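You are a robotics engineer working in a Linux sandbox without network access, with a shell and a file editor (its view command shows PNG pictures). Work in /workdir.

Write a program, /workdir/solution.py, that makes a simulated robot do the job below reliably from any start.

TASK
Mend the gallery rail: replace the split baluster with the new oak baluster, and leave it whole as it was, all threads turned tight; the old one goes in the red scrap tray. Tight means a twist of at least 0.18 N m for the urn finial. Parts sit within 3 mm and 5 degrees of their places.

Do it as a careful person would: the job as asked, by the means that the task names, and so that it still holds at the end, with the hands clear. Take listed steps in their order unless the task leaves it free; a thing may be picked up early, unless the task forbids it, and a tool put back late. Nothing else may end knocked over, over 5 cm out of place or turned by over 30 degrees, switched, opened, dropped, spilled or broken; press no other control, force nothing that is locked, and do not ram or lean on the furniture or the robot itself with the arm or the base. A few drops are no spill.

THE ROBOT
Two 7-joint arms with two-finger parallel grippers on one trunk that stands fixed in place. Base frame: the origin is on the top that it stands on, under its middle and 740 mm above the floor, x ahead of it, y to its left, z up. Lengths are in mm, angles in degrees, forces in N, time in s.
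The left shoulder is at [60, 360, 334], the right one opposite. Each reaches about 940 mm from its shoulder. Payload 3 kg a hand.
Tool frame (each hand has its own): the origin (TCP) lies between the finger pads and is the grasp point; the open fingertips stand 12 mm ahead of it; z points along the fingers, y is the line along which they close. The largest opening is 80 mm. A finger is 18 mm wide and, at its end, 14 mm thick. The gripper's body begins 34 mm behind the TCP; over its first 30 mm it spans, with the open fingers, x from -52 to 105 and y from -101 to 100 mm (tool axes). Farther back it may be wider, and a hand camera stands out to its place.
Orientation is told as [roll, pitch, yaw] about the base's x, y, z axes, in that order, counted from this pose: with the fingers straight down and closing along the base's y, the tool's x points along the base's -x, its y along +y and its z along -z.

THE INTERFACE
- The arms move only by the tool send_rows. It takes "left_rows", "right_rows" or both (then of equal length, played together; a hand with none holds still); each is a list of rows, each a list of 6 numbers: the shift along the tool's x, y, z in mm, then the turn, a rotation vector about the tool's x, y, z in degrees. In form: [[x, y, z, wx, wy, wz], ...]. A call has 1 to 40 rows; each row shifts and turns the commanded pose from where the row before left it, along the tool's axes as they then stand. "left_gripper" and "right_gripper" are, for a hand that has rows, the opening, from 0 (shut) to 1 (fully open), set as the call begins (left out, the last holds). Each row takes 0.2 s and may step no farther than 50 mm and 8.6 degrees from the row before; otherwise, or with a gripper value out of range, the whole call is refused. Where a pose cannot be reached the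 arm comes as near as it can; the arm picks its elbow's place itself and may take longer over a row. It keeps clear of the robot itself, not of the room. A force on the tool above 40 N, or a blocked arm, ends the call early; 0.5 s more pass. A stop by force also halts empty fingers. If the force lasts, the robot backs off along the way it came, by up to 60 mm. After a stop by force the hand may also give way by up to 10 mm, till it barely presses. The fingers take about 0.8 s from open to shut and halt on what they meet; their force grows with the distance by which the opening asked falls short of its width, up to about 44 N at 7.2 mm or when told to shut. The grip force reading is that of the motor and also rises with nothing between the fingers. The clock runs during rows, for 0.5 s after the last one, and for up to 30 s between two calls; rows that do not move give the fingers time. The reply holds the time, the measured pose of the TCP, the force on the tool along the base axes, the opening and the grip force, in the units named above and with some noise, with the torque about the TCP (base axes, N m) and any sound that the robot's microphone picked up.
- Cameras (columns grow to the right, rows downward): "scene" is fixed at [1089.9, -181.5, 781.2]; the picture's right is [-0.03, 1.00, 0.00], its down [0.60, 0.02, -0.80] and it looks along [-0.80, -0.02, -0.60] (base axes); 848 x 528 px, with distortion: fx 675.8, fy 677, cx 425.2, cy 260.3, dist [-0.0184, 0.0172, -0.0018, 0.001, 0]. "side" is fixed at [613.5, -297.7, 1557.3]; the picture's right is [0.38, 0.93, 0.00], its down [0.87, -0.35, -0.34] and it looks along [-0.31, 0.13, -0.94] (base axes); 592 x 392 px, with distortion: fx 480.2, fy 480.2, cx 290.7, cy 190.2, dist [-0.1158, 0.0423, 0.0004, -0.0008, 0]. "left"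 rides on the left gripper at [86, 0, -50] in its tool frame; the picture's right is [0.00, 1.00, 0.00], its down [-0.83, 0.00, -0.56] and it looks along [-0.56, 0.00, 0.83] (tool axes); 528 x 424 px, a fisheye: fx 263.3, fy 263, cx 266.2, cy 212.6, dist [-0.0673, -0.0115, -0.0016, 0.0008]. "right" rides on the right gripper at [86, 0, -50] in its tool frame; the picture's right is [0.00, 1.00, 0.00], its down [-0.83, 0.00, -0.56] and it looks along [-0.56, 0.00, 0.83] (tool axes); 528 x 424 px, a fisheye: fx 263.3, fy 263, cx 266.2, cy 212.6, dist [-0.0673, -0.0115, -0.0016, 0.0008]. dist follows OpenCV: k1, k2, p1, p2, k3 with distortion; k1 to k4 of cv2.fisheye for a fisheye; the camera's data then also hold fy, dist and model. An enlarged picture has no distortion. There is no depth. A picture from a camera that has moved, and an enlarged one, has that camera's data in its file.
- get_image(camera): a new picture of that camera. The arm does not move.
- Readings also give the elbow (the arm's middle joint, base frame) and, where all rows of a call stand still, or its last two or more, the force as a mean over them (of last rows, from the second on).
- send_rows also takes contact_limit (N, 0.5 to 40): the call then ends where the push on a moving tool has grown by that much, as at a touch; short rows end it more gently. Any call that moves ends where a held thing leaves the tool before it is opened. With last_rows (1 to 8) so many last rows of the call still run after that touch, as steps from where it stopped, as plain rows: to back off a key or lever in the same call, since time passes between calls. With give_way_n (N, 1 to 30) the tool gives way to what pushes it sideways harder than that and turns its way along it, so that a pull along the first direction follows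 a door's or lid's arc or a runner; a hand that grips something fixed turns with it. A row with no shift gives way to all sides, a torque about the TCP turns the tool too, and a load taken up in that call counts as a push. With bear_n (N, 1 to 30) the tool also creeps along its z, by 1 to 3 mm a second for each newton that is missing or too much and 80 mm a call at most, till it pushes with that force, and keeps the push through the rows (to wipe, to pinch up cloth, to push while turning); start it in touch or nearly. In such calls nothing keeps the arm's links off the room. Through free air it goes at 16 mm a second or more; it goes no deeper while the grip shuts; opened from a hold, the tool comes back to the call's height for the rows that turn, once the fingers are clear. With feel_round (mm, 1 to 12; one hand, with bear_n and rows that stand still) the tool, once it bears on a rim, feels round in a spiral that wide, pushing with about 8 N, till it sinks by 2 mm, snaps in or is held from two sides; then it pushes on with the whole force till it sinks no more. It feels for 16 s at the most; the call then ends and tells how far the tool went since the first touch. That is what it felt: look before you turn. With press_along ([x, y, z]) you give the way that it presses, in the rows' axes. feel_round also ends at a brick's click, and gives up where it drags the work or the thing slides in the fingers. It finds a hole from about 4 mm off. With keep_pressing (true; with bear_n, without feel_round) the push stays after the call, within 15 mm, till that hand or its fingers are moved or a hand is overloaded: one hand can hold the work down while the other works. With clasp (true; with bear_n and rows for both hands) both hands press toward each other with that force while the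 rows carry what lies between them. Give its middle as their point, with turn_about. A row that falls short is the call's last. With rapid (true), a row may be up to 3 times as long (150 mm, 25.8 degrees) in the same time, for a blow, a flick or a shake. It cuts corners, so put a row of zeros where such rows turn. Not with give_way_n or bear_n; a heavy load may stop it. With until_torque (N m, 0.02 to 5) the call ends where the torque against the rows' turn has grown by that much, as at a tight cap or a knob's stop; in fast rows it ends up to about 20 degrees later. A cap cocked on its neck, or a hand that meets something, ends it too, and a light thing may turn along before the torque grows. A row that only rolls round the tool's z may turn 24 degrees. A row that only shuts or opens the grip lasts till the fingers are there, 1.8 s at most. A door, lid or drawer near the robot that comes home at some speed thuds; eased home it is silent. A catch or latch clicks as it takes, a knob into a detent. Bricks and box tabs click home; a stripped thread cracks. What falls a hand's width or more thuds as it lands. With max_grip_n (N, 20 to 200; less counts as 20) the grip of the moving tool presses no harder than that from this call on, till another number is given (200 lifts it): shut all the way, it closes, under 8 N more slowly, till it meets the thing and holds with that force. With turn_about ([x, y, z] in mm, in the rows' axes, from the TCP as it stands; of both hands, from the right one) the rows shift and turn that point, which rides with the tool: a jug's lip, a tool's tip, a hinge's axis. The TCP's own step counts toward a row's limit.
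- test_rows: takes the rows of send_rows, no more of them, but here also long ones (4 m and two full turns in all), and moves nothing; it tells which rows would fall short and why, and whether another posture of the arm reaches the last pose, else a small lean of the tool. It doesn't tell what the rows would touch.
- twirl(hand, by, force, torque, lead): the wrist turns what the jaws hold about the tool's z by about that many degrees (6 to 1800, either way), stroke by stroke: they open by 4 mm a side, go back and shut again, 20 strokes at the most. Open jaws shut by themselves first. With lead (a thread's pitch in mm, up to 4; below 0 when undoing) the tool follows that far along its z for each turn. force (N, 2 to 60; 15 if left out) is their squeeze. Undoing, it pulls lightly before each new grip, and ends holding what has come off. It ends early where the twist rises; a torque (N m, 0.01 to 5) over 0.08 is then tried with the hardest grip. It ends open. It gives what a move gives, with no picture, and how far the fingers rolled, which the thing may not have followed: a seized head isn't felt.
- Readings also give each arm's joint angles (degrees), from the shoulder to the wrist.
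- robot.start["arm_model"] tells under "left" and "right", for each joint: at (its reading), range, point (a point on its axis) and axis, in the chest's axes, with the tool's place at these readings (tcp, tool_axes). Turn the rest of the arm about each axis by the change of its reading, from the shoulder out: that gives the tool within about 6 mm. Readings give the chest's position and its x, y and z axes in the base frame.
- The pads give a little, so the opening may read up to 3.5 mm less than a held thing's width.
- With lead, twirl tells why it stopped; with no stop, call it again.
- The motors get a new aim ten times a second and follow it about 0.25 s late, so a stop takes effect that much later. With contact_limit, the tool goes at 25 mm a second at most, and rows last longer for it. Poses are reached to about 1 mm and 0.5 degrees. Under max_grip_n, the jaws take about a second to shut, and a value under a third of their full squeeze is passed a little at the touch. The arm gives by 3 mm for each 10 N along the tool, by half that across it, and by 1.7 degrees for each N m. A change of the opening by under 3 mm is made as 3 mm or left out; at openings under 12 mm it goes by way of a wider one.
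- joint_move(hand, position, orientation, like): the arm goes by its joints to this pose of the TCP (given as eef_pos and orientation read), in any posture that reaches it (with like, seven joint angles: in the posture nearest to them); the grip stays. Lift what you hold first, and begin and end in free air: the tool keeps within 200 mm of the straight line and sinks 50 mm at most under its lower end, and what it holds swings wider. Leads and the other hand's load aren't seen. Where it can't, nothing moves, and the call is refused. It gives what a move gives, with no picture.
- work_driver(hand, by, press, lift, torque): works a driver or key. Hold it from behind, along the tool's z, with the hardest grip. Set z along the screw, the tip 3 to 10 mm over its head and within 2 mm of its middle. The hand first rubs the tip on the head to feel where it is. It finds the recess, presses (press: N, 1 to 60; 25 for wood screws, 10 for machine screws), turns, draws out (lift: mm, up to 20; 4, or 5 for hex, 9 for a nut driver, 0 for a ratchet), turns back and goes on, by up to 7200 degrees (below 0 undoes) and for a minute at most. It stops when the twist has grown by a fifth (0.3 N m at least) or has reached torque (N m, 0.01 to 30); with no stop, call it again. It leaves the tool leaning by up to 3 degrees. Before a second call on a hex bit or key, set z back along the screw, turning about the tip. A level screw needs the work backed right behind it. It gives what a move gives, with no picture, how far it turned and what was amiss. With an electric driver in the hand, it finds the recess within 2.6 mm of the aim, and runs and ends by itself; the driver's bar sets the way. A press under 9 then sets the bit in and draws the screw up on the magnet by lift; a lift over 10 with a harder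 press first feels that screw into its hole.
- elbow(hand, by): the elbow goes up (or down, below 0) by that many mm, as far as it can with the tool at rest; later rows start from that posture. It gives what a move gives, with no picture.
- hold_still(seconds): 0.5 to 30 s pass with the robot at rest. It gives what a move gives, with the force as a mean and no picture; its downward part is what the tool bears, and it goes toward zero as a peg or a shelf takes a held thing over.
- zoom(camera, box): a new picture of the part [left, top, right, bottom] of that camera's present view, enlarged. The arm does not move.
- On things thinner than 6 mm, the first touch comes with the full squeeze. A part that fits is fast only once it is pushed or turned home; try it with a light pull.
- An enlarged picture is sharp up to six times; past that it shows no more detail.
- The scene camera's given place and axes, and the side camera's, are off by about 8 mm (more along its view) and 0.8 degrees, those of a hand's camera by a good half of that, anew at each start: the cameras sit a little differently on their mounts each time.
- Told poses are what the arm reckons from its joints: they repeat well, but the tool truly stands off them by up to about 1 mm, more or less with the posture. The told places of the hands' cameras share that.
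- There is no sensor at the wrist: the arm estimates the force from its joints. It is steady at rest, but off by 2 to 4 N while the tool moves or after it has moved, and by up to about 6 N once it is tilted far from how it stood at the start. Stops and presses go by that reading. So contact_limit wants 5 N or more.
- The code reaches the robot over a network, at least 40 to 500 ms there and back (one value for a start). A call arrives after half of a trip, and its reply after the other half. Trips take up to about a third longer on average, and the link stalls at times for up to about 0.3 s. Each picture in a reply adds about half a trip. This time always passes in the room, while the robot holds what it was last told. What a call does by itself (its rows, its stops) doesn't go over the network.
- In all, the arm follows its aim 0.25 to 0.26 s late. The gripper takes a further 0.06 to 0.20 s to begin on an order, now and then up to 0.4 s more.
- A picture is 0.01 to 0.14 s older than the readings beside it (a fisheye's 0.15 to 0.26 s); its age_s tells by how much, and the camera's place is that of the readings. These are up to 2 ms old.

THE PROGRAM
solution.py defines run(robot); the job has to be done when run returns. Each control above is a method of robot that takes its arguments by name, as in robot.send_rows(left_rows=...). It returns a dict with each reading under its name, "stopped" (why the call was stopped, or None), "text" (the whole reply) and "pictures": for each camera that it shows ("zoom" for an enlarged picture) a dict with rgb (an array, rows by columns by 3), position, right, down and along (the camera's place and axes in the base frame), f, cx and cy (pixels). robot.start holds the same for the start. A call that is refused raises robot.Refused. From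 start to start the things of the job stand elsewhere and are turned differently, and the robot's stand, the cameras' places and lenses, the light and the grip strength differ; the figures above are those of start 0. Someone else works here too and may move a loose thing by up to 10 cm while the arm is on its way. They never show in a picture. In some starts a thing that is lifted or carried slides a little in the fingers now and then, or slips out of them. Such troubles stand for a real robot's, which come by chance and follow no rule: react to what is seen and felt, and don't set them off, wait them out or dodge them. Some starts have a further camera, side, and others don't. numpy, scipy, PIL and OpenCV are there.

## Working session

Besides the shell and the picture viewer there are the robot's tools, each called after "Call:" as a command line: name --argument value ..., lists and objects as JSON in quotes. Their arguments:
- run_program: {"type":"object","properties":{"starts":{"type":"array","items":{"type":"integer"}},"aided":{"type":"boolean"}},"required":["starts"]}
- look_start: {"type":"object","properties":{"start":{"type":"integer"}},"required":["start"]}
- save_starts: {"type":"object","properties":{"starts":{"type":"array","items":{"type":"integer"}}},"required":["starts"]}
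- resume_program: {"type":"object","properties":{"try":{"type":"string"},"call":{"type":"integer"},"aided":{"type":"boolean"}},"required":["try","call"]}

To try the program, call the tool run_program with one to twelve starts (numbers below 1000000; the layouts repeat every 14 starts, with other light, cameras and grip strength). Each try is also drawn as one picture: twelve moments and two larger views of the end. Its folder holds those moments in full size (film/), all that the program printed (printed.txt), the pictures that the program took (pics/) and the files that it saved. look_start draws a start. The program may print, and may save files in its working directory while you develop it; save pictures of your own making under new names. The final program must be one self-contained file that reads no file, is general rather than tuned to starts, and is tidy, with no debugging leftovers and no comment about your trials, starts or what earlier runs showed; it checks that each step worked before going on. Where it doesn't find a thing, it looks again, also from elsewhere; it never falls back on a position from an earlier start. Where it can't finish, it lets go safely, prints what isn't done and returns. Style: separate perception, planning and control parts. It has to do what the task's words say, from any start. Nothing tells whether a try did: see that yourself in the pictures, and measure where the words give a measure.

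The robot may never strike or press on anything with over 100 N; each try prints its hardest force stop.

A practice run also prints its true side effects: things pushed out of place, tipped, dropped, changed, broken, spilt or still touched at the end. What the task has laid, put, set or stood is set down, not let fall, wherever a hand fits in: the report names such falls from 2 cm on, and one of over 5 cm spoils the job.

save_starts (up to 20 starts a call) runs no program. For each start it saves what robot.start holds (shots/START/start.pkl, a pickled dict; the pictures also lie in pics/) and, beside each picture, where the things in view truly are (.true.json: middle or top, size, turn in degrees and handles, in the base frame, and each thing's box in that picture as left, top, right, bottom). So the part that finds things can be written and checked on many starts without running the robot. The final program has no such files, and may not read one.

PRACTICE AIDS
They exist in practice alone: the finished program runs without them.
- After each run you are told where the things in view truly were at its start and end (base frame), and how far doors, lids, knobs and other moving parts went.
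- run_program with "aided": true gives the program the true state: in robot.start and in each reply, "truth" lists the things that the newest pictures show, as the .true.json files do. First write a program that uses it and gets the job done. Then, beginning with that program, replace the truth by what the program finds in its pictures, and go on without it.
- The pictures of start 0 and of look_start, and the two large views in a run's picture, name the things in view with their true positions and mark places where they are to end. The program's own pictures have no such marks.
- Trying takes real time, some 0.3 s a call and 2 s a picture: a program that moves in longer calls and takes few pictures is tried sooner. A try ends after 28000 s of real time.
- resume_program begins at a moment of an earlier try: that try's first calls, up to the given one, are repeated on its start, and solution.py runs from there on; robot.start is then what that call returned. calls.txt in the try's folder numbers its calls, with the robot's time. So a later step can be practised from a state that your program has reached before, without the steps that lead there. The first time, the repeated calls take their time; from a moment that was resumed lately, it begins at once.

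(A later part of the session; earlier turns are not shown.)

```bash
cd /workdir; wc -l src/*; cat src/47_joiner.py src/50_job.py
```

```text
   155 src/00_head.py
   214 src/10_models.py
   304 src/20_sight.py
   110 src/25_scene.py
   303 src/30_arm.py
   238 src/35_plan.py
   249 src/40_control.py
   293 src/45_scout.py
   220 src/47_joiner.py
   142 src/50_job.py
  2228 total


# =============================================================================
# Control: handling the parts
# =============================================================================

SQUARED_BY_PADS = np.array([1, 0, 1, 0, 1, 0])
PAST_A_HELD_RAIL = (150, -150, 125, -125)   # how far aside the camera sees past it
MOST_TURNS = 10
SNUG, TIGHT, TIGHT_ENOUGH = 0.3, 0.33, 0.24   # N m


class Joiner:
    """Takes parts up, sets them down, fits them and turns their threads."""

    def __init__(self, body, scout):
        self.body, self.scout, self.scene = body, scout, body.scene

    def look_at(self, hand, part, access):
        """Goes to where an access begins and measures the part there."""
        self.body.rest(self.body.other(hand))
        self.body.travel(hand, access.postures[0])
        self.remeasure(hand, part)

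    def remeasure(self, hand, part):
        """Measures a part, which has to be about where it was."""
        before = part.pose
        self.scout.measure(hand, part)
        if misplacement(part, before, part.pose) > 12:
            raise Trouble(f"the {part.name} has been moved")

    def approach(self, hand, part, grasp, access):
        """Brings the open fingers round a part."""
        hand.open(opening_for(part, grasp))
        self.look_at(hand, part, access)
        _, near, T = way_in(part, part.pose @ grasp)
        hand.line(near, trim=0.6)
        self.scout.confirm(hand, part)
        hand.way_back = [near]
        hand.glide(T)
        hand.settle([X * 20, -X * 20], 0.4)

    def seize(self, hand, part, grasp):
        offset, base = part.offset, part.base
        miss = untwist(inverse(hand.pose) @ part.pose @ grasp)
        hand.close()
        part.put(twist(miss * SQUARED_BY_PADS) @ inverse(grasp), hand)
        if not hand.grips(part):
            part.put(offset, base)
            raise Trouble(f"the fingers did not get the {part.name}")

    def take(self, hand, part, grasp, access):
        on_frame = part.base is self.scene.frame
        self.approach(hand, part, grasp, access)
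        out = way_out(part, hand.aim, on_frame)
        if on_frame and part.kind is FINIAL_KIND:
            self.unscrew(hand, part, grasp, access)
        else:
            self.seize(hand, part, grasp)
        part.astray = False
        hand.way_back = out
        hand.back_out()
        self.scout.measure_held(hand, part)

    def bring(self, hand, part, access):
        """Carries a held part to its place, and leaves it there."""
        scene, place = self.scene, access.place
        if place.base is scene.tray:
            self.look_at(hand, scene.tray, access)
        elif place.base is scene.top_rail:
            over = hand.arm.tool_at(access.postures[0])[0]
            if self.body.visit(hand, [over @ pose(Y * aside) for aside in PAST_A_HELD_RAIL]):
                self.remeasure(hand, scene.top_rail)
        self.body.travel(hand, access.postures[-1])
        if place.base is not scene.frame:
            self.set_down(hand, part, place)
        elif part.kind is FINIAL_KIND:
            self.screw_on(hand, part, access)
        else:
            self.fit_in(hand, part, place)
        self.leave(hand, part)

    def leave(self, hand, part):
        hand.open(opening_for(part, inverse(part.pose) @ hand.aim))
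        hand.way_back = hand.way_back[-1:] if part.tight else [backed(hand.aim, APPROACH)]
        hand.back_out()
        self.scout.confirm(hand, part)

    def set_down(self, hand, part, place):
        self.scout.measure_held(hand, part)
        T = place.pose @ inverse(part.offset)
        hand.line(raised(T, 45), trim=0.6)
        hand.way_back = way_out(part, T, False)
        hand.glide(raised(T, 8))
        if not hand.lower(raised(T, -4)) or abs(hand.pose[2, 3] - T[2, 3]) > 4:
            raise Trouble(f"the {part.name} did not come to rest where it should")
        part.put(place.pose)

    def let_go(self, hand):
        """Lowers a held part straight down onto whatever is there, and leaves it."""
        part, start = self.body.held(hand), hand.aim
        hand.line(raised(start, -self.body.load(hand).lowest(start[None])[0] - 4), step=4, contact_limit=7)
        hand.open(hand.opening)
        part.lose()
        hand.way_back = [backed(hand.aim, APPROACH)]

    def fit_in(self, hand, part, place):
        """Lowers a baluster into its mortise, or a rail over the studs."""
        pins, entry = handling(part).pins, handling(part).entry
        for _ in range(3):
            self.scout.measure_held(hand, part)
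            if part.kind is BALUSTER_KIND:
                self.scout.measure(hand, self.scene.frame)
            T = place.pose @ inverse(part.offset)
            for above in way_out(part, T, True)[::-1]:
                hand.line(above, trim=0.6)
            hand.way_back = way_out(part, T, True)
            hand.glide(raised(T, entry + 5))
            hand.settle(apply(part.offset, pins))
            if self.sinks(hand, part, place, T, entry - 8) and self.sinks(hand, part, place, T, 0):
                return part.put(place.offset, self.scene.frame)
            hand.back_out()
        raise Trouble(f"the {part.name} does not go into its place")

    def sinks(self, hand, part, place, T, height):
        """Lowers a held part to a height over its seat; tells whether it got there squarely."""
        hand.lower(raised(T, height or -3))
        self.scout.measure_held(hand, part)
        pins = handling(part).pins
        return np.abs(apply(part.pose, pins) - apply(raised(place.pose, height), pins)).max() < 3

    def stroke(self, hand, access, ahead=0.0):
        """The rolls from the planned grasp at which a forward stroke at a finial begins and ends."""
        low, high = (hand.room_to_roll(roll, ahead) for roll in access.rolls)
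        length = min(high - low, LONGEST_STROKE)
        if length < LEAST_STROKE / 2:
            raise Trouble("there is no room to turn the finial")
        first = np.clip(-length / 2, low, high - length)
        return first, first + length

    def unscrew(self, hand, part, grasp, access):
        """From open fingers round a finial to holding it just over its stud. While it turns, it counts as lost."""
        first, last = self.stroke(hand, access)
        roll, travel = 0.0, max(part.offset[2, 3] - FINIAL_SEAT - 1, 0)
        part.tight = False
        part.lose()
        hand.open(handling(part).width + 14)
        for needed in THREAD_LENGTH + THREAD_PITCH * np.array([0.6, 2.5, 5]):
            while travel < needed:
                risen = hand.aim[2, 3] - FINIAL_SEAT - FINIAL_GRIP
                hand.roll(last - roll, hand.opening, min(travel, THREAD_LENGTH) - risen)
                hand.roll(first - last, 0)
                roll, travel = first, travel + THREAD_PITCH * (last - first) / 360
            hand.roll(-roll, hand.opening)
            roll, T = 0.0, hand.aim
            hand.settle([Z * 0], 0.5)
            hand.close()
            part.put(inverse(grasp), hand)
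            hand.way_back = [raised(T, 30)]
            if not hand.line(raised(T, 11), step=3, contact_limit=12) and self.scout.stays_down(hand, part):
                return
            part.lose()
            hand.line(T, step=3)
        raise Trouble("the finial does not come off")

    def screw_on(self, hand, part, access):
        self.scout.measure_held(hand, part)
        if angle_between(part.offset[:3, 2], -Z) > 3 or np.hypot(*part.offset[:2, 3]) > 2.5:
            raise Trouble("the finial sits askew in the fingers")
        self.scout.measure(hand, self.scene.frame)
        foot, entry = self.scout.stud_foot(hand, part), handling(part).entry
        first, last = self.stroke(hand, access, hand.aim[2, 3] - foot[2] - FINIAL_GRIP - entry / 2)
        on_axis = tool_down(foot + Z * FINIAL_GRIP, heading(-hand.aim[:3, 0]))
        T = pose(foot, on_axis[:3, :3]) @ pose(-part.offset[:3, 3])
        hand.way_back = way_out(part, T, True)
        hand.line(raised(T, entry + 6), trim=0.6)
        hand.settle([part.offset[:3, 3]])
        if not hand.lower(raised(T, entry - 5)):
            raise Trouble("the finial did not meet its stud")
        hand.roll(np.clip(last, 0, 40))
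        part.lose()
        hand.roll(first - np.clip(last, 0, 40), handling(part).width + 14)
        self.tighten(hand, part, raised(on_axis, THREAD_LENGTH) @ turn(Z, first), last - first)

    def retighten(self, hand, part, grasp, access):
        self.approach(hand, part, grasp, access)
        first, last = self.stroke(hand, access)
        hand.roll(first)
        part.lose()
        self.tighten(hand, part, hand.aim, last - first)
        self.leave(hand, part)

    def tighten(self, hand, part, start, length):
        """Turns a finial down its thread, by strokes that each begin at the pose start, till it proves tight."""
        depth = start[2, 3] - FINIAL_SEAT - FINIAL_GRIP
        for turned_so_far in np.arange(length, MOST_TURNS * 360, length):
            snug = hand.twirl(length, SNUG)
            again = raised(start, -min(THREAD_PITCH * turned_so_far / 360, depth))
            hand.roll_to(again)
            if snug:
                part.tight = self.twist_borne(hand, min(length, 30)) > TIGHT_ENOUGH
                if part.tight:
                    return part.put(part.seat, self.scene.frame)
                hand.open(hand.opening)
                hand.roll_to(again)
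        part.astray = True
        raise Trouble("the finial does not come tight")

    def twist_borne(self, hand, most_roll):
        """Turns on in small steps with a light grip; gives the highest twist that the thread took."""
        idle = hand.twist_felt()
        hand.close(25)
        idle, felt = (idle + hand.twist_felt()) / 2, [0.0]
        most = 0.0
        while 2 * len(felt) <= most_roll and most < TIGHT:
            hand.roll(2)
            hand.send([STILL])
            felt.append(hand.twist_felt() - idle)
            most = max(most, np.mean(felt[-2:]))
        return most


# =============================================================================
# The job
# =============================================================================

MOST_SETBACKS = 25


class Job:
    """Does whatever step the state of the scene calls for, till none is left."""

    def __init__(self, robot):
        hands = Link(robot).hands
        self.scene = Scene([hand.arm.foot for hand in hands.values()])
        self.body = Body(hands, self.scene)
        self.dispatcher = Dispatcher(self.body.planner)
        self.scout = Scout(self.body)
        self.joiner = Joiner(self.body, self.scout)
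        self.inspected = False
        self.setbacks = []

    def due_steps(self):
        """The steps that can come next, each as its name and a function that does it, the first choice first."""
        scene, body, dispatcher, split = self.scene, self.body, self.dispatcher, self.scene.split
        if split is None:
            return [("find the parts", lambda: self.scout.explore(body.hands[HANDS[len(self.setbacks) % 2]]))]
        for hand in body.hands.values():
            if body.held(hand):
                return [(f"put the {body.held(hand).name} aside", lambda: self.put_aside(hand))]
        for part in scene.parts:
            if part.lost:
                return [(f"find the {part.name}", lambda: self.scout.search(part))]
        missing = sorted((part for part in scene.loose() if part.seat is not None and part is not split),
                         key=lambda part: part.seat[2, 3])
        wrong = [part for part in scene.seated() if part.astray or part is split]
        lowest = min((part.seat[2, 3] for part in wrong + missing), default=np.inf)
        in_the_way = wrong + [part for part in scene.seated() if part.seat[2, 3] > lowest]
        top = max(in_the_way, key=lambda part: part.seat[2, 3], default=None)
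        slack = [part for part in scene.finials if part.base is scene.frame and not part.tight]
        scrap = [(f"scrap the {split.name}", lambda: self.move(split, dispatcher.scrap_places()))] * (not scene.in_tray(split))
        if top is split:
            return scrap
        if top:
            return [(f"take off the {top.name}", lambda: self.move(top, dispatcher.parking_with_room_left(top)))]
        if slack:
            return scrap + [("tighten the finial", lambda: self.retighten(slack[0]))]
        if missing:
            return scrap + [(f"fit the {missing[0].name}", lambda: self.move(missing[0], dispatcher.seat(missing[0])))]
        return scrap or [("check the result", self.inspect)] * (not self.inspected)

    def next_step(self):
        """The step to take now, or None when all is done. One that keeps failing lets another go first."""
        return min(self.due_steps(), key=lambda step: self.setbacks.count(step[0]) // 2, default=None)

    def ready(self, arm):
        """The hand of an arm, its camera calibrated."""
        hand = self.body.hands[arm.name]
        if not hand.calibrated:
            self.scout.calibrate(hand)
        return hand

    def move(self, part, goals):
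        """Brings a part to one of the goals or, where that cannot be done in one go, to a better place on the table."""
        self.inspected = False
        try:
            transfer = self.dispatcher.transfer(part, goals)
        except Trouble:
            self.carry_out(part, self.dispatcher.transfer(part, self.dispatcher.stopovers(part, goals)))
            raise Trouble(f"the {part.name} needed a stopover")
        self.carry_out(part, transfer)

    def carry_out(self, part, transfer):
        arm, grasp, pick, drop = transfer
        hand = self.ready(arm)
        if drop.place.base is self.scene.frame and is_rail(part):
            self.joiner.look_at(hand, self.scene.frame, drop)
        self.joiner.take(hand, part, grasp, pick)
        self.joiner.bring(hand, part, drop)

    def put_aside(self, hand):
        """Parks the part that a hand holds or, where there is no room for it, puts it back in its seat."""
        part, dispatcher = self.body.held(hand), self.dispatcher
        for goals in (dispatcher.parking(part), dispatcher.seat(part)):
            for drop in dispatcher.drops(hand.arm, part, inverse(part.offset), goals, hand.arm.q):
                with suppress(NoWay):
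                    return self.joiner.bring(hand, part, drop)
        raise Trouble(f"no place for the {part.name}")

    def retighten(self, part):
        for arm, grasp, pick in self.dispatcher.picks(part, handling(part).grasps):
            return self.joiner.retighten(self.ready(arm), part, grasp, pick)
        raise Trouble("no way to get at the finial")

    def inspect(self):
        self.scout.inspect()
        self.inspected = True

    def recover(self):
        """Brings both hands into free air after a step has gone wrong."""
        for hand in self.body.hands.values():
            part = self.body.held(hand)
            if part and not hand.grips(part):
                part.lose()
            with suppress(Trouble):
                if not self.body.held(hand):
                    hand.open(hand.opening)
                hand.back_out()
            hand.way_back = []

    def work(self):
        while len(self.setbacks) < MOST_SETBACKS:
            step = self.next_step()
            if step is None:
                return
            try:
                print(f"Step: {step[0]}")
                step[1]()
            except Trouble as trouble:
                print(f"Setback: {trouble}")
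                self.setbacks.append(step[0])
                self.recover()

    def finish(self):
        """Leaves the hands empty and clear, and tells how the job stands."""
        for hand in self.body.hands.values():
            for attempt in (self.put_aside, self.joiner.let_go):
                if self.body.held(hand):
                    with suppress(Trouble):
                        attempt(hand)
                    self.recover()
        for hand in self.body.hands.values():
            with suppress(Trouble):
                self.body.rest(hand)
        step = self.next_step()
        print(f"Not done. Still to do, first of all: {step[0]}" if step else "The gallery rail is mended.")


def run(robot):
    job = Job(robot)
    job.work()
    job.finish()
```

```bash
cd /workdir; cat src/45_scout.py src/40_control.py
```

```text
# =============================================================================
# Control: looking for parts and measuring them
# =============================================================================

SURVEY = np.array([(400, 250, 0), (300, -50, 0), (100, -150, 0), (-50, 150, 0)], float)
AROUND = np.array([(0, 0, 0), (110, 110, 0), (-110, 110, 0), (0, -150, 0)], float)
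GALLERY_SLABS = [(394, 48, 176), (400, 62, 20)]
SHAFT = np.outer(np.arange(14, 128, 2), Z)
ROUGH_MATCH, GOOD_MATCH, PLAIN_MATCH = 0.4, 0.55, 0.7
FINE_SPREAD = np.array([1.5, 1.5, 1.5, 0.6, 0.6, 1.2])
FRAME_SPREAD = (4, 4, 1, 0.15, 0.15, 1.2)
LEANING_SPREAD = (8, 8, 10, 8, 7, 4)
HELD_SPREAD = (4, 0.5, 4, 0.5, 5, 0.5)


def level_with(part, T):
    """The middle of a part at pose T, with z up and x the way that it is longest."""
    boxes = part.kind.boxes
    longest = T[:3, np.argmax(boxes.half.max(0))]
    return flat_pose(*apply(T, boxes.centre.mean(0)), heading(longest))


def misplacement(part, A, B):
    """How far a part's corners lie apart between two of its poses."""
    corners = part.kind.boxes.centre[0] + part.kind.boxes.half[0] * CORNERS
    return np.linalg.norm(apply(A, corners) - apply(B, corners), axis=1).max()


def poses_over(part, T):
    """Tool poses from which to see a loose part at pose T, the best first."""
    level = level_with(part, T)
    return [viewing_pose(level[:3, 3], heading(level[:3, 0]) + side, far)
            for far in (280, 380, 500) for side in (90, -90, 45, -45, 135, -135, 0, 180)]


def poses_beside(frame):
    """Tool poses from which to see all of the gallery from the side, the best first."""
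    target, yaw = apply(frame.pose, Z * 120), heading(frame.pose[:3, 0])
    return [viewing_pose(target, yaw + bearing, far, lean)
            for lean in (25, 12) for far in (330, 400) for bearing in (90, 270, 65, 115, 245, 295)]


def fit_resting(close, far, part, guesses, others):
    """The best fit of a loose part near one of the guesses: flat on the table, unless it plainly leans on something."""
    shape, level = part.kind.shape, level_with(part, guesses[0])
    flat = max((fit_pose(close, shape, guess, (4, 4, 0.05, 0.05, 0.05, 3), others, level) for guess in guesses),
               key=lambda fit: fit.match)
    if flat.match > PLAIN_MATCH or part.kind is TRAY_KIND:
        return flat
    rough = [fit_pose(close + far, shape, raised(guess, 10), LEANING_SPREAD, others, level) for guess in guesses]
    leaning = max((fit_pose(close, shape, fit.pose, FINE_SPREAD, others, level) for fit in rough), key=lambda fit: fit.match)
    return leaning if leaning.match > flat.match + 0.08 else flat


class Scout:
    """Keeps the scene up to date with the hands' cameras."""

    def __init__(self, body):
        self.body, self.scene = body, body.scene
        self.views = []

    def overview(self, hand, targets, **options):
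        """Pictures of places on the table from high up."""
        views = []
        for target in targets:
            away = heading(target - hand.arm.foot)
            poses = [viewing_pose(target, away + side, 540) for side in (180, 135, -135, 90, -90, 0)]
            if self.body.visit(hand, poses, **options):
                views.append(hand.look())
        return views

    def explore(self, hand):
        """Gets to know the table, the gallery with its split baluster, the new one and the tray."""
        scene = self.scene
        views = self.overview(hand, SURVEY)
        if not views:
            raise Trouble("there is no place to look from")
        hand.mount.cast = colour_cast(views)
        self.views += views
        scene.table.map(self.views)
        if not self.find_gallery(self.views):
            raise Trouble("the gallery is not in sight")
        whole, enlarged = self.calibrate(hand)
        self.views += whole
        scene.table.map(self.views)
        split = self.find_split(enlarged)
        for part in (scene.tray, scene.new):
            if not self.recognise(hand, part, self.views):
                self.search(part)
        scene.mark_clutter()
        scene.split, scene.new.seat, split.name = split, split.seat, "split baluster"

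    def find_gallery(self, views):
        """Picks the gallery out in these views. Tells whether it did."""
        scene = self.scene
        slabs = GALLERY_SLABS[scene.top_rail.base is not scene.frame:]
        fits = [fit_pose([view], scene.assembly(), guess, (8, 8, 4, 0.6, 0.6, 3))
                for guess in outline_candidates(views, "wood", slabs, scene.table.inside > 0) for view in views]
        fits = [fit for fit in fits if fit.match > 0.45]
        if not fits:
            return False
        T = max(fits, key=lambda fit: fit.match * min(fit.count, 300)).pose
        if scene.frame.offset is not None and T[:3, 0] @ scene.frame.pose[:3, 0] < 0:
            T = T @ turn(Z, 180)
        scene.frame.note(flat_pose(*T[:2, 3], 0, heading(T[:3, 0])))
        return True

    def calibrate(self, hand):
        """Measures where the camera sits on the tool, by looking at the gallery from several sides.

        Gives the whole and the enlarged pictures that it took.
        """
        scene, sightings, whole, enlarged = self.scene, [], [], []
        shape, others = scene.assembly(), scene.screens([scene.frame] + scene.seated())
        target, yaw = apply(scene.frame.pose, Z * 110), heading(scene.frame.pose[:3, 0])
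        for bearing, lean in ((90, 15), (45, 0), (315, 0), (270, 15), (225, 0), (135, 0)):
            if not self.body.visit(hand, [viewing_pose(target, yaw + bearing, far, lean) for far in (330, 390)]):
                continue
            whole.append(hand.look())
            rough = fit_pose(whole[-1:], shape, scene.frame.pose, (7, 7, 5, 0.6, 0.6, 1.5), others)
            views = hand.close_ups(shape.at(rough.pose), others, 3)
            fit = fit_pose(views, shape, rough.pose, (2, 2, 2, 0.6, 0.6, 0.6), others)
            if fit.match > GOOD_MATCH:
                sightings.append((views[0].tool, hand.mount.pose, fit))
                enlarged += views
        if len(sightings) < 3:
            raise Trouble(f"the {hand.name} camera could not be calibrated")
        hand.mount.pose, frame = solve_mount(sightings)
        scene.frame.note(frame)
        hand.mount.cast, hand.calibrated = colour_cast(whole), True
        return whole, enlarged

    def taped(self, part, views):
        """How plainly a band of blue tape shows on a baluster, from 0 to 1."""
        shares = share_of_colour(views, apply(part.pose, SHAFT), "blue", self.scene.screens([part]))
        return ndimage.uniform_filter1d(shares, 3).max()

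    def find_split(self, views):
        marks = [self.taped(baluster, views) for baluster in self.scene.balusters]
        second, best = sorted(marks)[-2:]
        if best < second + 0.2:
            raise Trouble("no baluster is marked as split")
        return self.scene.balusters[np.argmax(marks)]

    def recognise(self, hand, part, views):
        """Picks a loose part out in these views and makes sure of it from close by. Tells whether it did."""
        scene, kind = self.scene, part.kind
        known = [other for other in scene.standing([part, scene.tray]) if not other.lost]
        taken = scene.boxes([other for other in scene.parts if other not in known])
        others = solid(taken)
        allowed = (scene.table.inside > 0) & (scene.footprint(known) > 0)
        candidates = []
        for size, restings in resting_sizes(kind).items():
            for spot in outline_candidates(views, kind.colour, [size], allowed, others):
                guesses = [spot @ resting for resting in restings]
                fits = [fit_pose(views, kind.shape, guess, (5, 5, 0.05, 0.05, 0.05, 5), others, spot) for guess in guesses]
                candidates.append((max(fit.match for fit in fits), [fit.pose for fit in fits]))
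        for match, guesses in sorted(candidates, key=lambda candidate: -candidate[0])[:3]:
            if match > 0.25 and self.body.visit(hand, poses_over(part, guesses[0])):
                close = hand.close_ups(kind.shape.at(guesses[0]), others, 15)
                fit = fit_resting(close, views, part, guesses, others)
                middle = level_with(part, fit.pose)[:3, 3]
                if fit.match > GOOD_MATCH and fit.count > 100 and (taken.distance(middle) > 0).all():
                    part.note(fit.pose)
                    return True
        return False

    def find_in_seat(self, part, within):
        """Looks whether a part that was lost within that distance of its seat is in it, or nearly. Tells whether it is."""
        scene = self.scene
        if part.seat is None or part.offset is None:
            return False
        seat = min(turns_of(part, part.seat), key=lambda T: misplacement(part, scene.frame.pose @ T, part.pose))
        if misplacement(part, scene.frame.pose @ seat, part.pose) > within:
            return False
        hand = self.post(poses_beside(scene.frame))
        views, others = self.measure(hand, scene.frame), scene.screens([part])
        fits = [fit_pose(views, part.kind.shape, scene.frame.pose @ raised(seat, rise), (2, 2, 5, 3, 3, 1), others)
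                for rise in np.linspace(0, handling(part).entry, 4)]
        fit = max(fits, key=lambda fit: fit.match)
        if fit.match < GOOD_MATCH or fit.count < 30:
            return False
        found = inverse(scene.frame.pose) @ fit.pose
        if part.kind is FINIAL_KIND:
            rise = np.clip(found[2, 3] - seat[2, 3], 0, THREAD_LENGTH)
            part.astray, part.tight = part.astray or (part.tight and rise > 2), False
            part.put(raised(seat, rise), scene.frame)
        else:
            part.astray = misplacement(part, found, seat) > 2.5
            part.put(found if part.astray else seat, scene.frame)
        return True

    def search(self, part):
        """Looks for a lost part where it was, round there, then all over the table, with either hand."""
        if self.find_in_seat(part, 20):
            return
        rounds = [(SURVEY, 2500)] if part.offset is None else [(part.middle * [1, 1, 0] + AROUND, 20), (SURVEY, 2500)]
        for hand in sorted(self.body.hands.values(), key=lambda hand: not hand.calibrated):
            for targets, attempts in rounds:
                views = self.overview(hand, targets, attempts=attempts)
                if part is self.scene.frame:
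                    if self.find_gallery(views):
                        return
                    continue
                if not hand.calibrated:
                    self.calibrate(hand)
                if self.recognise(hand, part, views) or (targets is not SURVEY and self.find_in_seat(part, 130)):
                    return
        raise Trouble(f"the {part.name} was not found")

    def sight(self, hand, shape, guess, spread, others, pivot):
        """Fits a shape in the whole picture, then in enlarged parts of it. Gives its pose and those, or None."""
        fit = fit_pose([hand.look()], shape, guess, spread, others, pivot)
        if fit.match > ROUGH_MATCH:
            views = hand.close_ups(shape.at(fit.pose), others, 3)
            fit = fit_pose(views, shape, fit.pose, np.minimum(spread, FINE_SPREAD), others,
                           fit.pose @ inverse(guess) @ pivot)
            if fit.match > GOOD_MATCH:
                return fit.pose, views
        return None, []

    def measure(self, hand, part):
        """Measures a loose part, or the frame that bears it, from where the hand is. Gives the pictures."""
        scene, held = self.scene, self.body.held(hand)
        blind = held.kind.shape.blank().at(held.pose) if held else Shape()
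        if scene.frame in (part, part.base):
            part, shape, spread = scene.frame, scene.assembly(), FRAME_SPREAD
            others, pivot = scene.screens([part] + scene.seated()), part.pose
        else:
            shape, spread = part.kind.shape, (3, 3, 0.05, 0.05, 0.05, 2)
            others, pivot = scene.screens([part]), level_with(part, part.pose)
        T, views = self.sight(hand, shape, part.pose, spread, others + blind, pivot)
        if T is None:
            part.lose()
            raise Trouble(f"the {part.name} is not where it was")
        part.note(T)
        return views

    def confirm(self, hand, part):
        """Makes sure at a glance that a part is still where it is taken to be."""
        fit = fit_pose([hand.look()], part.kind.shape, part.pose, (1.5, 1.5, 0.05, 0.05, 0.05, 0.5),
                       self.scene.screens([part]), level_with(part, part.pose))
        if fit.match < ROUGH_MATCH or misplacement(part, fit.pose, part.pose) > 4:
            part.lose()
            raise Trouble(f"the {part.name} is not where it was")

    def measure_held(self, hand, part):
        """Measures how a part lies between the fingers."""
        if not hand.grips(part):
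            raise Trouble(f"the {part.name} has left the fingers")
        for spread in (HELD_SPREAD, np.multiply(HELD_SPREAD, [3, 1, 3, 1, 3, 1])):
            T, _ = self.sight(hand, part.kind.shape, part.pose, spread, self.scene.screens(), hand.pose)
            if T is not None:
                return part.note(T)
        raise Trouble(f"the {part.name} does not lie properly in the fingers")

    def stays_down(self, hand, part):
        """Whether the frame has stayed on the table while a finial was lifted off it."""
        scene, seat = self.scene, self.scene.frame.pose @ part.seat
        fit = fit_pose([hand.look()], scene.assembly(), scene.frame.pose, (2, 2, 6, 0.2, 0.8, 0.5),
                       FINIAL.blank().at(part.pose), seat)
        return fit.match > ROUGH_MATCH and (fit.pose @ part.seat)[2, 3] < seat[2, 3] + 5

    def stud_foot(self, hand, part):
        """Where the stud for a held finial comes out of the top rail."""
        scene, seat = self.scene, self.scene.frame.pose @ part.seat
        shape = STUD.at(pose(-Z * FINIAL_SEAT)) + hole(circle(3.55, 0))
        others = FINIAL.blank().at(part.pose) + TOP_RAIL.blank().at(scene.top_rail.pose)
        views = hand.close_ups(turned((15, 0), (15, 1)).at(seat), others, 3)
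        fit = fit_pose(views, shape, seat, (1.5, 1.5, 0.02, 0.02, 0.02, 0.01), others)
        return (fit.pose if fit.match > GOOD_MATCH else seat)[:3, 3]

    def inspect(self):
        """Looks at the mended gallery from the side and into the tray, and notes what is out of place."""
        scene = self.scene
        hand = self.post(poses_beside(scene.frame))
        views = self.measure(hand, scene.frame)
        for part in scene.seated():
            fit = fit_pose(views, part.kind.shape, part.pose, (0.3, 0.3, 3, 0.3, 0.5, 0.01), scene.screens([part]))
            if fit.count > 30 and (fit.match < ROUGH_MATCH or misplacement(part, fit.pose, part.pose) > 2.5):
                part.astray = True
        hand = self.post(poses_over(scene.tray, scene.tray.pose))
        self.measure(hand, scene.tray)
        self.measure(hand, scene.split)

    def post(self, poses):
        """Brings a calibrated hand to one of these poses, and gives that hand."""
        for hand in self.body.hands.values():
            if hand.calibrated and self.body.visit(hand, poses):
                return hand
        raise Trouble("there is no place to look from")


# =============================================================================
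# Control
# =============================================================================

STILL = [0.0] * 6
WIGGLE = np.array([1.5, 1.5, -2.0, 0.5, 0.5, 1.2])


class Link:
    """Passes calls to the robot and keeps its newest readings."""

    def __init__(self, robot):
        self.robot = robot
        self.readings = dict(robot.start)
        self.hands = {name: Hand(self, name) for name in HANDS}

    def call(self, control, **arguments):
        try:
            reply = getattr(self.robot, control)(**arguments)
        except self.robot.Refused as refusal:
            raise NoWay(f"{control} was refused: {refusal}")
        self.readings.update(reply)
        for hand in self.hands.values():
            hand.arm.q = hand.read("joint angles")
        return reply


class Hand:
    """One arm with its gripper and camera.

    aim: the pose that it has been told to take; way_back: poses that lead from there into free air
    """

    def __init__(self, link, name):
        self.link, self.name = link, name
        start = link.readings
        picture = start["pictures"][name]
        self.mount = Mount(View(picture, Mount()).tool[:3, 3] - self.read("eef_pos"))
        self.calibrated = False
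        self.first_view = View(picture, self.mount)
        self.arm = Arm(name, start["arm_model"][name], pose(start["chest position"], np.transpose(start["chest axes"])))
        self.aim = self.pose
        self.at_rest = True
        self.opening = FULL_OPENING
        self.way_back = []

    def read(self, what):
        return np.array(self.link.readings[f"{self.name}_{what}"], float)

    @property
    def pose(self):
        axes = Rotation.from_euler("xyz", self.read("orientation"), degrees=True).as_matrix()
        return pose(self.read("eef_pos"), axes @ FINGERS_DOWN)

    @property
    def width(self):
        return float(self.read("gripper_width"))

    def error(self):
        """From where the tool is to where it should be, in its own axes."""
        return untwist(inverse(self.pose) @ self.aim)

    def send(self, rows, **options):
        """Plays rows. Tells whether they ended early at the touch that was asked for."""
        rows = np.round(rows, 4).tolist()
        self.at_rest = not np.any(rows[-1])
        for first in range(0, len(rows), 40):
            stopped = self.link.call("send_rows", **{f"{self.name}_rows": rows[first:first + 40]}, **options)["stopped"]
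            if stopped:
                self.aim = self.pose
                if "asked" not in stopped:
                    raise Trouble(f"the {self.name} hand was stopped: {stopped}")
                return True
        return False

    def line(self, target, step=25.0, swing=6.0, trim=0.0, via=(), **options):
        """Goes straight to a pose, taking out that share of the present error. Tells whether a touch ended it."""
        way = [self.aim]
        for corner in (*via, target):
            way += interpolate(way[-1], corner, step, swing)
        rows = [untwist(inverse(a) @ b) for a, b in zip(way, way[1:])]
        rows[0] += trim * np.clip(self.error(), -2, 2)
        if self.send(rows, **options):
            return True
        self.aim = target
        error = self.error()
        if np.linalg.norm(error[:3]) > 12 or np.linalg.norm(error[3:]) > 5:
            self.aim = self.pose
            self.arm.refused = np.r_[self.arm.refused, self.arm.solve(target, self.arm.q)[0]]
            raise NoWay(f"the {self.name} arm fell short")
        return False

    def glide(self, target, limit=9):
        """Goes straight to a pose where nothing should be in the way."""
        if self.line(target, step=5, contact_limit=limit):
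            raise Trouble(f"something is in the way of the {self.name} hand")

    def lower(self, target):
        """Goes slowly down to a pose or to a touch; tells whether it touched. A stop well short is tried again."""
        touched = self.line(target, step=2, contact_limit=6)
        if touched and self.pose[2, 3] - target[2, 3] > 5.5:
            self.aim = raised(target, self.pose[2, 3] - target[2, 3])
            self.send([STILL])
            touched = self.line(target, step=1, contact_limit=7)
        return touched

    def back_out(self):
        if self.way_back and angle_between(self.aim[:3, 0], self.way_back[0][:3, 0]) > 10:
            self.roll_to(pose(self.aim[:3, 3], self.way_back[0][:3, :3]))
        while self.way_back:
            self.glide(self.way_back[0], 15)
            del self.way_back[0]

    def roll(self, angle, opening=None, rise=0.0):
        """Rolls round the fingers' axis, having set them to an opening first, if one is given."""
        count = int(abs(angle) / 20) + 1
        rows = [[0, 0, 0, 0, 0, angle / count]] * count + [[0, 0, -rise, 0, 0, 0]] * bool(rise)
        if opening is None:
            self.send(rows)
        else:
            self.send([STILL] + rows, **{f"{self.name}_gripper": opening / FULL_OPENING})
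        self.aim = backed(self.aim @ turn(Z, angle), rise)

    def room_to_roll(self, angle, ahead=0.0):
        """How much of a roll the arm can make with some to spare, from that far ahead along the fingers."""
        step = np.copysign(4.0, angle)
        rows = [[0, 0, float(ahead), 0, 0, 0]] + [[0, 0, 0, 0, 0, float(step)]] * min(int(angle / step) + 2, 39)
        short = re.search(r"row (\d+)", self.link.call("test_rows", **{f"{self.name}_rows": rows})["text"])
        return step * np.clip(int(short[1]) - 3, 0, angle / step) if short else angle

    def roll_to(self, target):
        """Rolls round the fingers' axis to the target's side, then goes to it."""
        self.roll(heading(self.aim[:3, :3].T @ target[:3, 0]))
        self.line(target, trim=0.6)

    def settle(self, points, tolerance=0.3, tries=12):
        """Shakes off the joints' friction till these points of the tool stand over where they should."""
        for attempt in range(tries):
            miss = (apply(self.pose, points) - apply(self.aim, points))[:, :2]
            if np.linalg.norm(miss, axis=1).max() < tolerance + 0.04 * attempt:
                break
            self.send([WIGGLE, untwist(inverse(twist(WIGGLE))) + 0.5 * np.clip(self.error(), -2, 2), STILL])

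    def follow(self, postures):
        """Moves through postures, in steps short enough to keep to the planned way."""
        for goal in postures:
            ends = self.arm.tool_at([self.arm.q, goal])[:, :3, 3]
            count = int(max(np.abs(goal - self.arm.q)[:6].max() / 45, abs(goal - self.arm.q)[6] / 90,
                            np.linalg.norm(ends[1] - ends[0]) / 200)) + 1
            for q in np.linspace(self.arm.q, goal, count + 1)[1:]:
                self.step_to(q)

    def step_to(self, q):
        """Goes to a posture by the joints or, where the robot will not, by rows along the same way."""
        *via, T = self.arm.tool_at(np.linspace(self.arm.q, q, 7)[1:])
        angles = Rotation.from_matrix(T[:3, :3] @ FINGERS_DOWN).as_euler("xyz", degrees=True)
        try:
            stopped = self.link.call("joint_move", hand=self.name, position=T[:3, 3].tolist(),
                                     orientation=angles.tolist(), like=q.tolist())["stopped"]
            self.aim, self.at_rest = self.pose if stopped else T, False
        except NoWay:
            stopped = self.line(T, step=10, swing=3, via=via, contact_limit=15) and "it met something"
        if stopped:
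            raise Trouble(f"the {self.name} arm was stopped: {stopped}")

    def open(self, width):
        self.opening = width
        if abs(width - self.width) > 2:
            self.send([STILL], **{f"{self.name}_gripper": min(width / FULL_OPENING, 1.0)})

    def close(self, force=200):
        self.send([STILL, STILL], max_grip_n=force, **{f"{self.name}_gripper": 0.0})

    def grips(self, part):
        return -4 < self.width - width_held(part, inverse(part.offset)) < 2.5 and self.read("grip_force") > 5

    def twirl(self, angle, torque):
        """One stroke down a thread, which leaves the fingers open. Tells whether the twist rose to the torque."""
        reply = self.link.call("twirl", hand=self.name, by=float(angle), lead=THREAD_PITCH, force=40, torque=torque)
        self.aim, self.at_rest, ending = self.pose, True, reply["stopped"] or ""
        if "no room" in ending:
            self.close()
            snug = self.line(self.aim @ turn(Z, angle), swing=5, until_torque=torque)
            self.open(self.opening)
            return snug
        if ending and "twist" not in ending:
            raise Trouble(f"the {self.name} hand was stopped: {ending}")
        return bool(ending)

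    def twist_felt(self):
        """The torque against a forward roll."""
        return -self.read("moment") @ self.pose[:3, 2]

    def cover(self):
        boxes = hand_boxes(self.width)
        return solid(Boxes(*(a[[0, -4, -3, -2, -1]] for a in (boxes.centre, boxes.axes, boxes.half))), 0.8)

    def picture(self, control, **arguments):
        if not self.at_rest:
            self.send([STILL])
        picture, = self.link.call(control, camera=self.name, **arguments)["pictures"].values()
        return View(picture, self.mount, self.cover())

    def look(self):
        return self.picture("get_image")

    def close_ups(self, shape, others, margin):
        """Enlarged pictures of where the shape is expected."""
        expected = copy(self.first_view)
        expected.tool, expected.cover = self.pose, self.cover()
        return [self.picture("zoom", box=box) for box in zoom_boxes(expected, shape, others, margin)]


class Body:
    """Both arms, moved on planned ways. While one works, the other rests."""

    def __init__(self, hands, scene):
        self.hands, self.scene = hands, scene
        self.planner = Planner({name: hand.arm for name, hand in hands.items()}, scene)

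    def held(self, hand):
        return next((part for part in self.scene.parts if part.base is hand), None)

    def other(self, hand):
        return next(other for other in self.hands.values() if other is not hand)

    def load(self, hand):
        part = self.held(hand)
        return part.kind.boxes.at(part.offset) if part else Boxes()

    def travel(self, hand, q, **options):
        hand.follow(self.planner.route(hand.arm, hand.arm.q, q, hand.width, self.load(hand), **options))

    def rest(self, hand):
        q = self.planner.rest_posture(hand.arm)
        if np.abs(q - hand.arm.q).max() > 8:
            self.travel(hand, q)

    def visit(self, hand, poses, **options):
        """Goes to the first of these poses that it can reach; tells whether there was one."""
        for T in poses:
            for reach in self.planner.reaches(hand.arm, [T], hand.width, margin=TRAVEL_MARGIN, load=self.load(hand))[:1]:
                self.rest(self.other(hand))
                with suppress(NoWay):
                    self.travel(hand, reach.postures[0], **options)
                    return True
        return False
```

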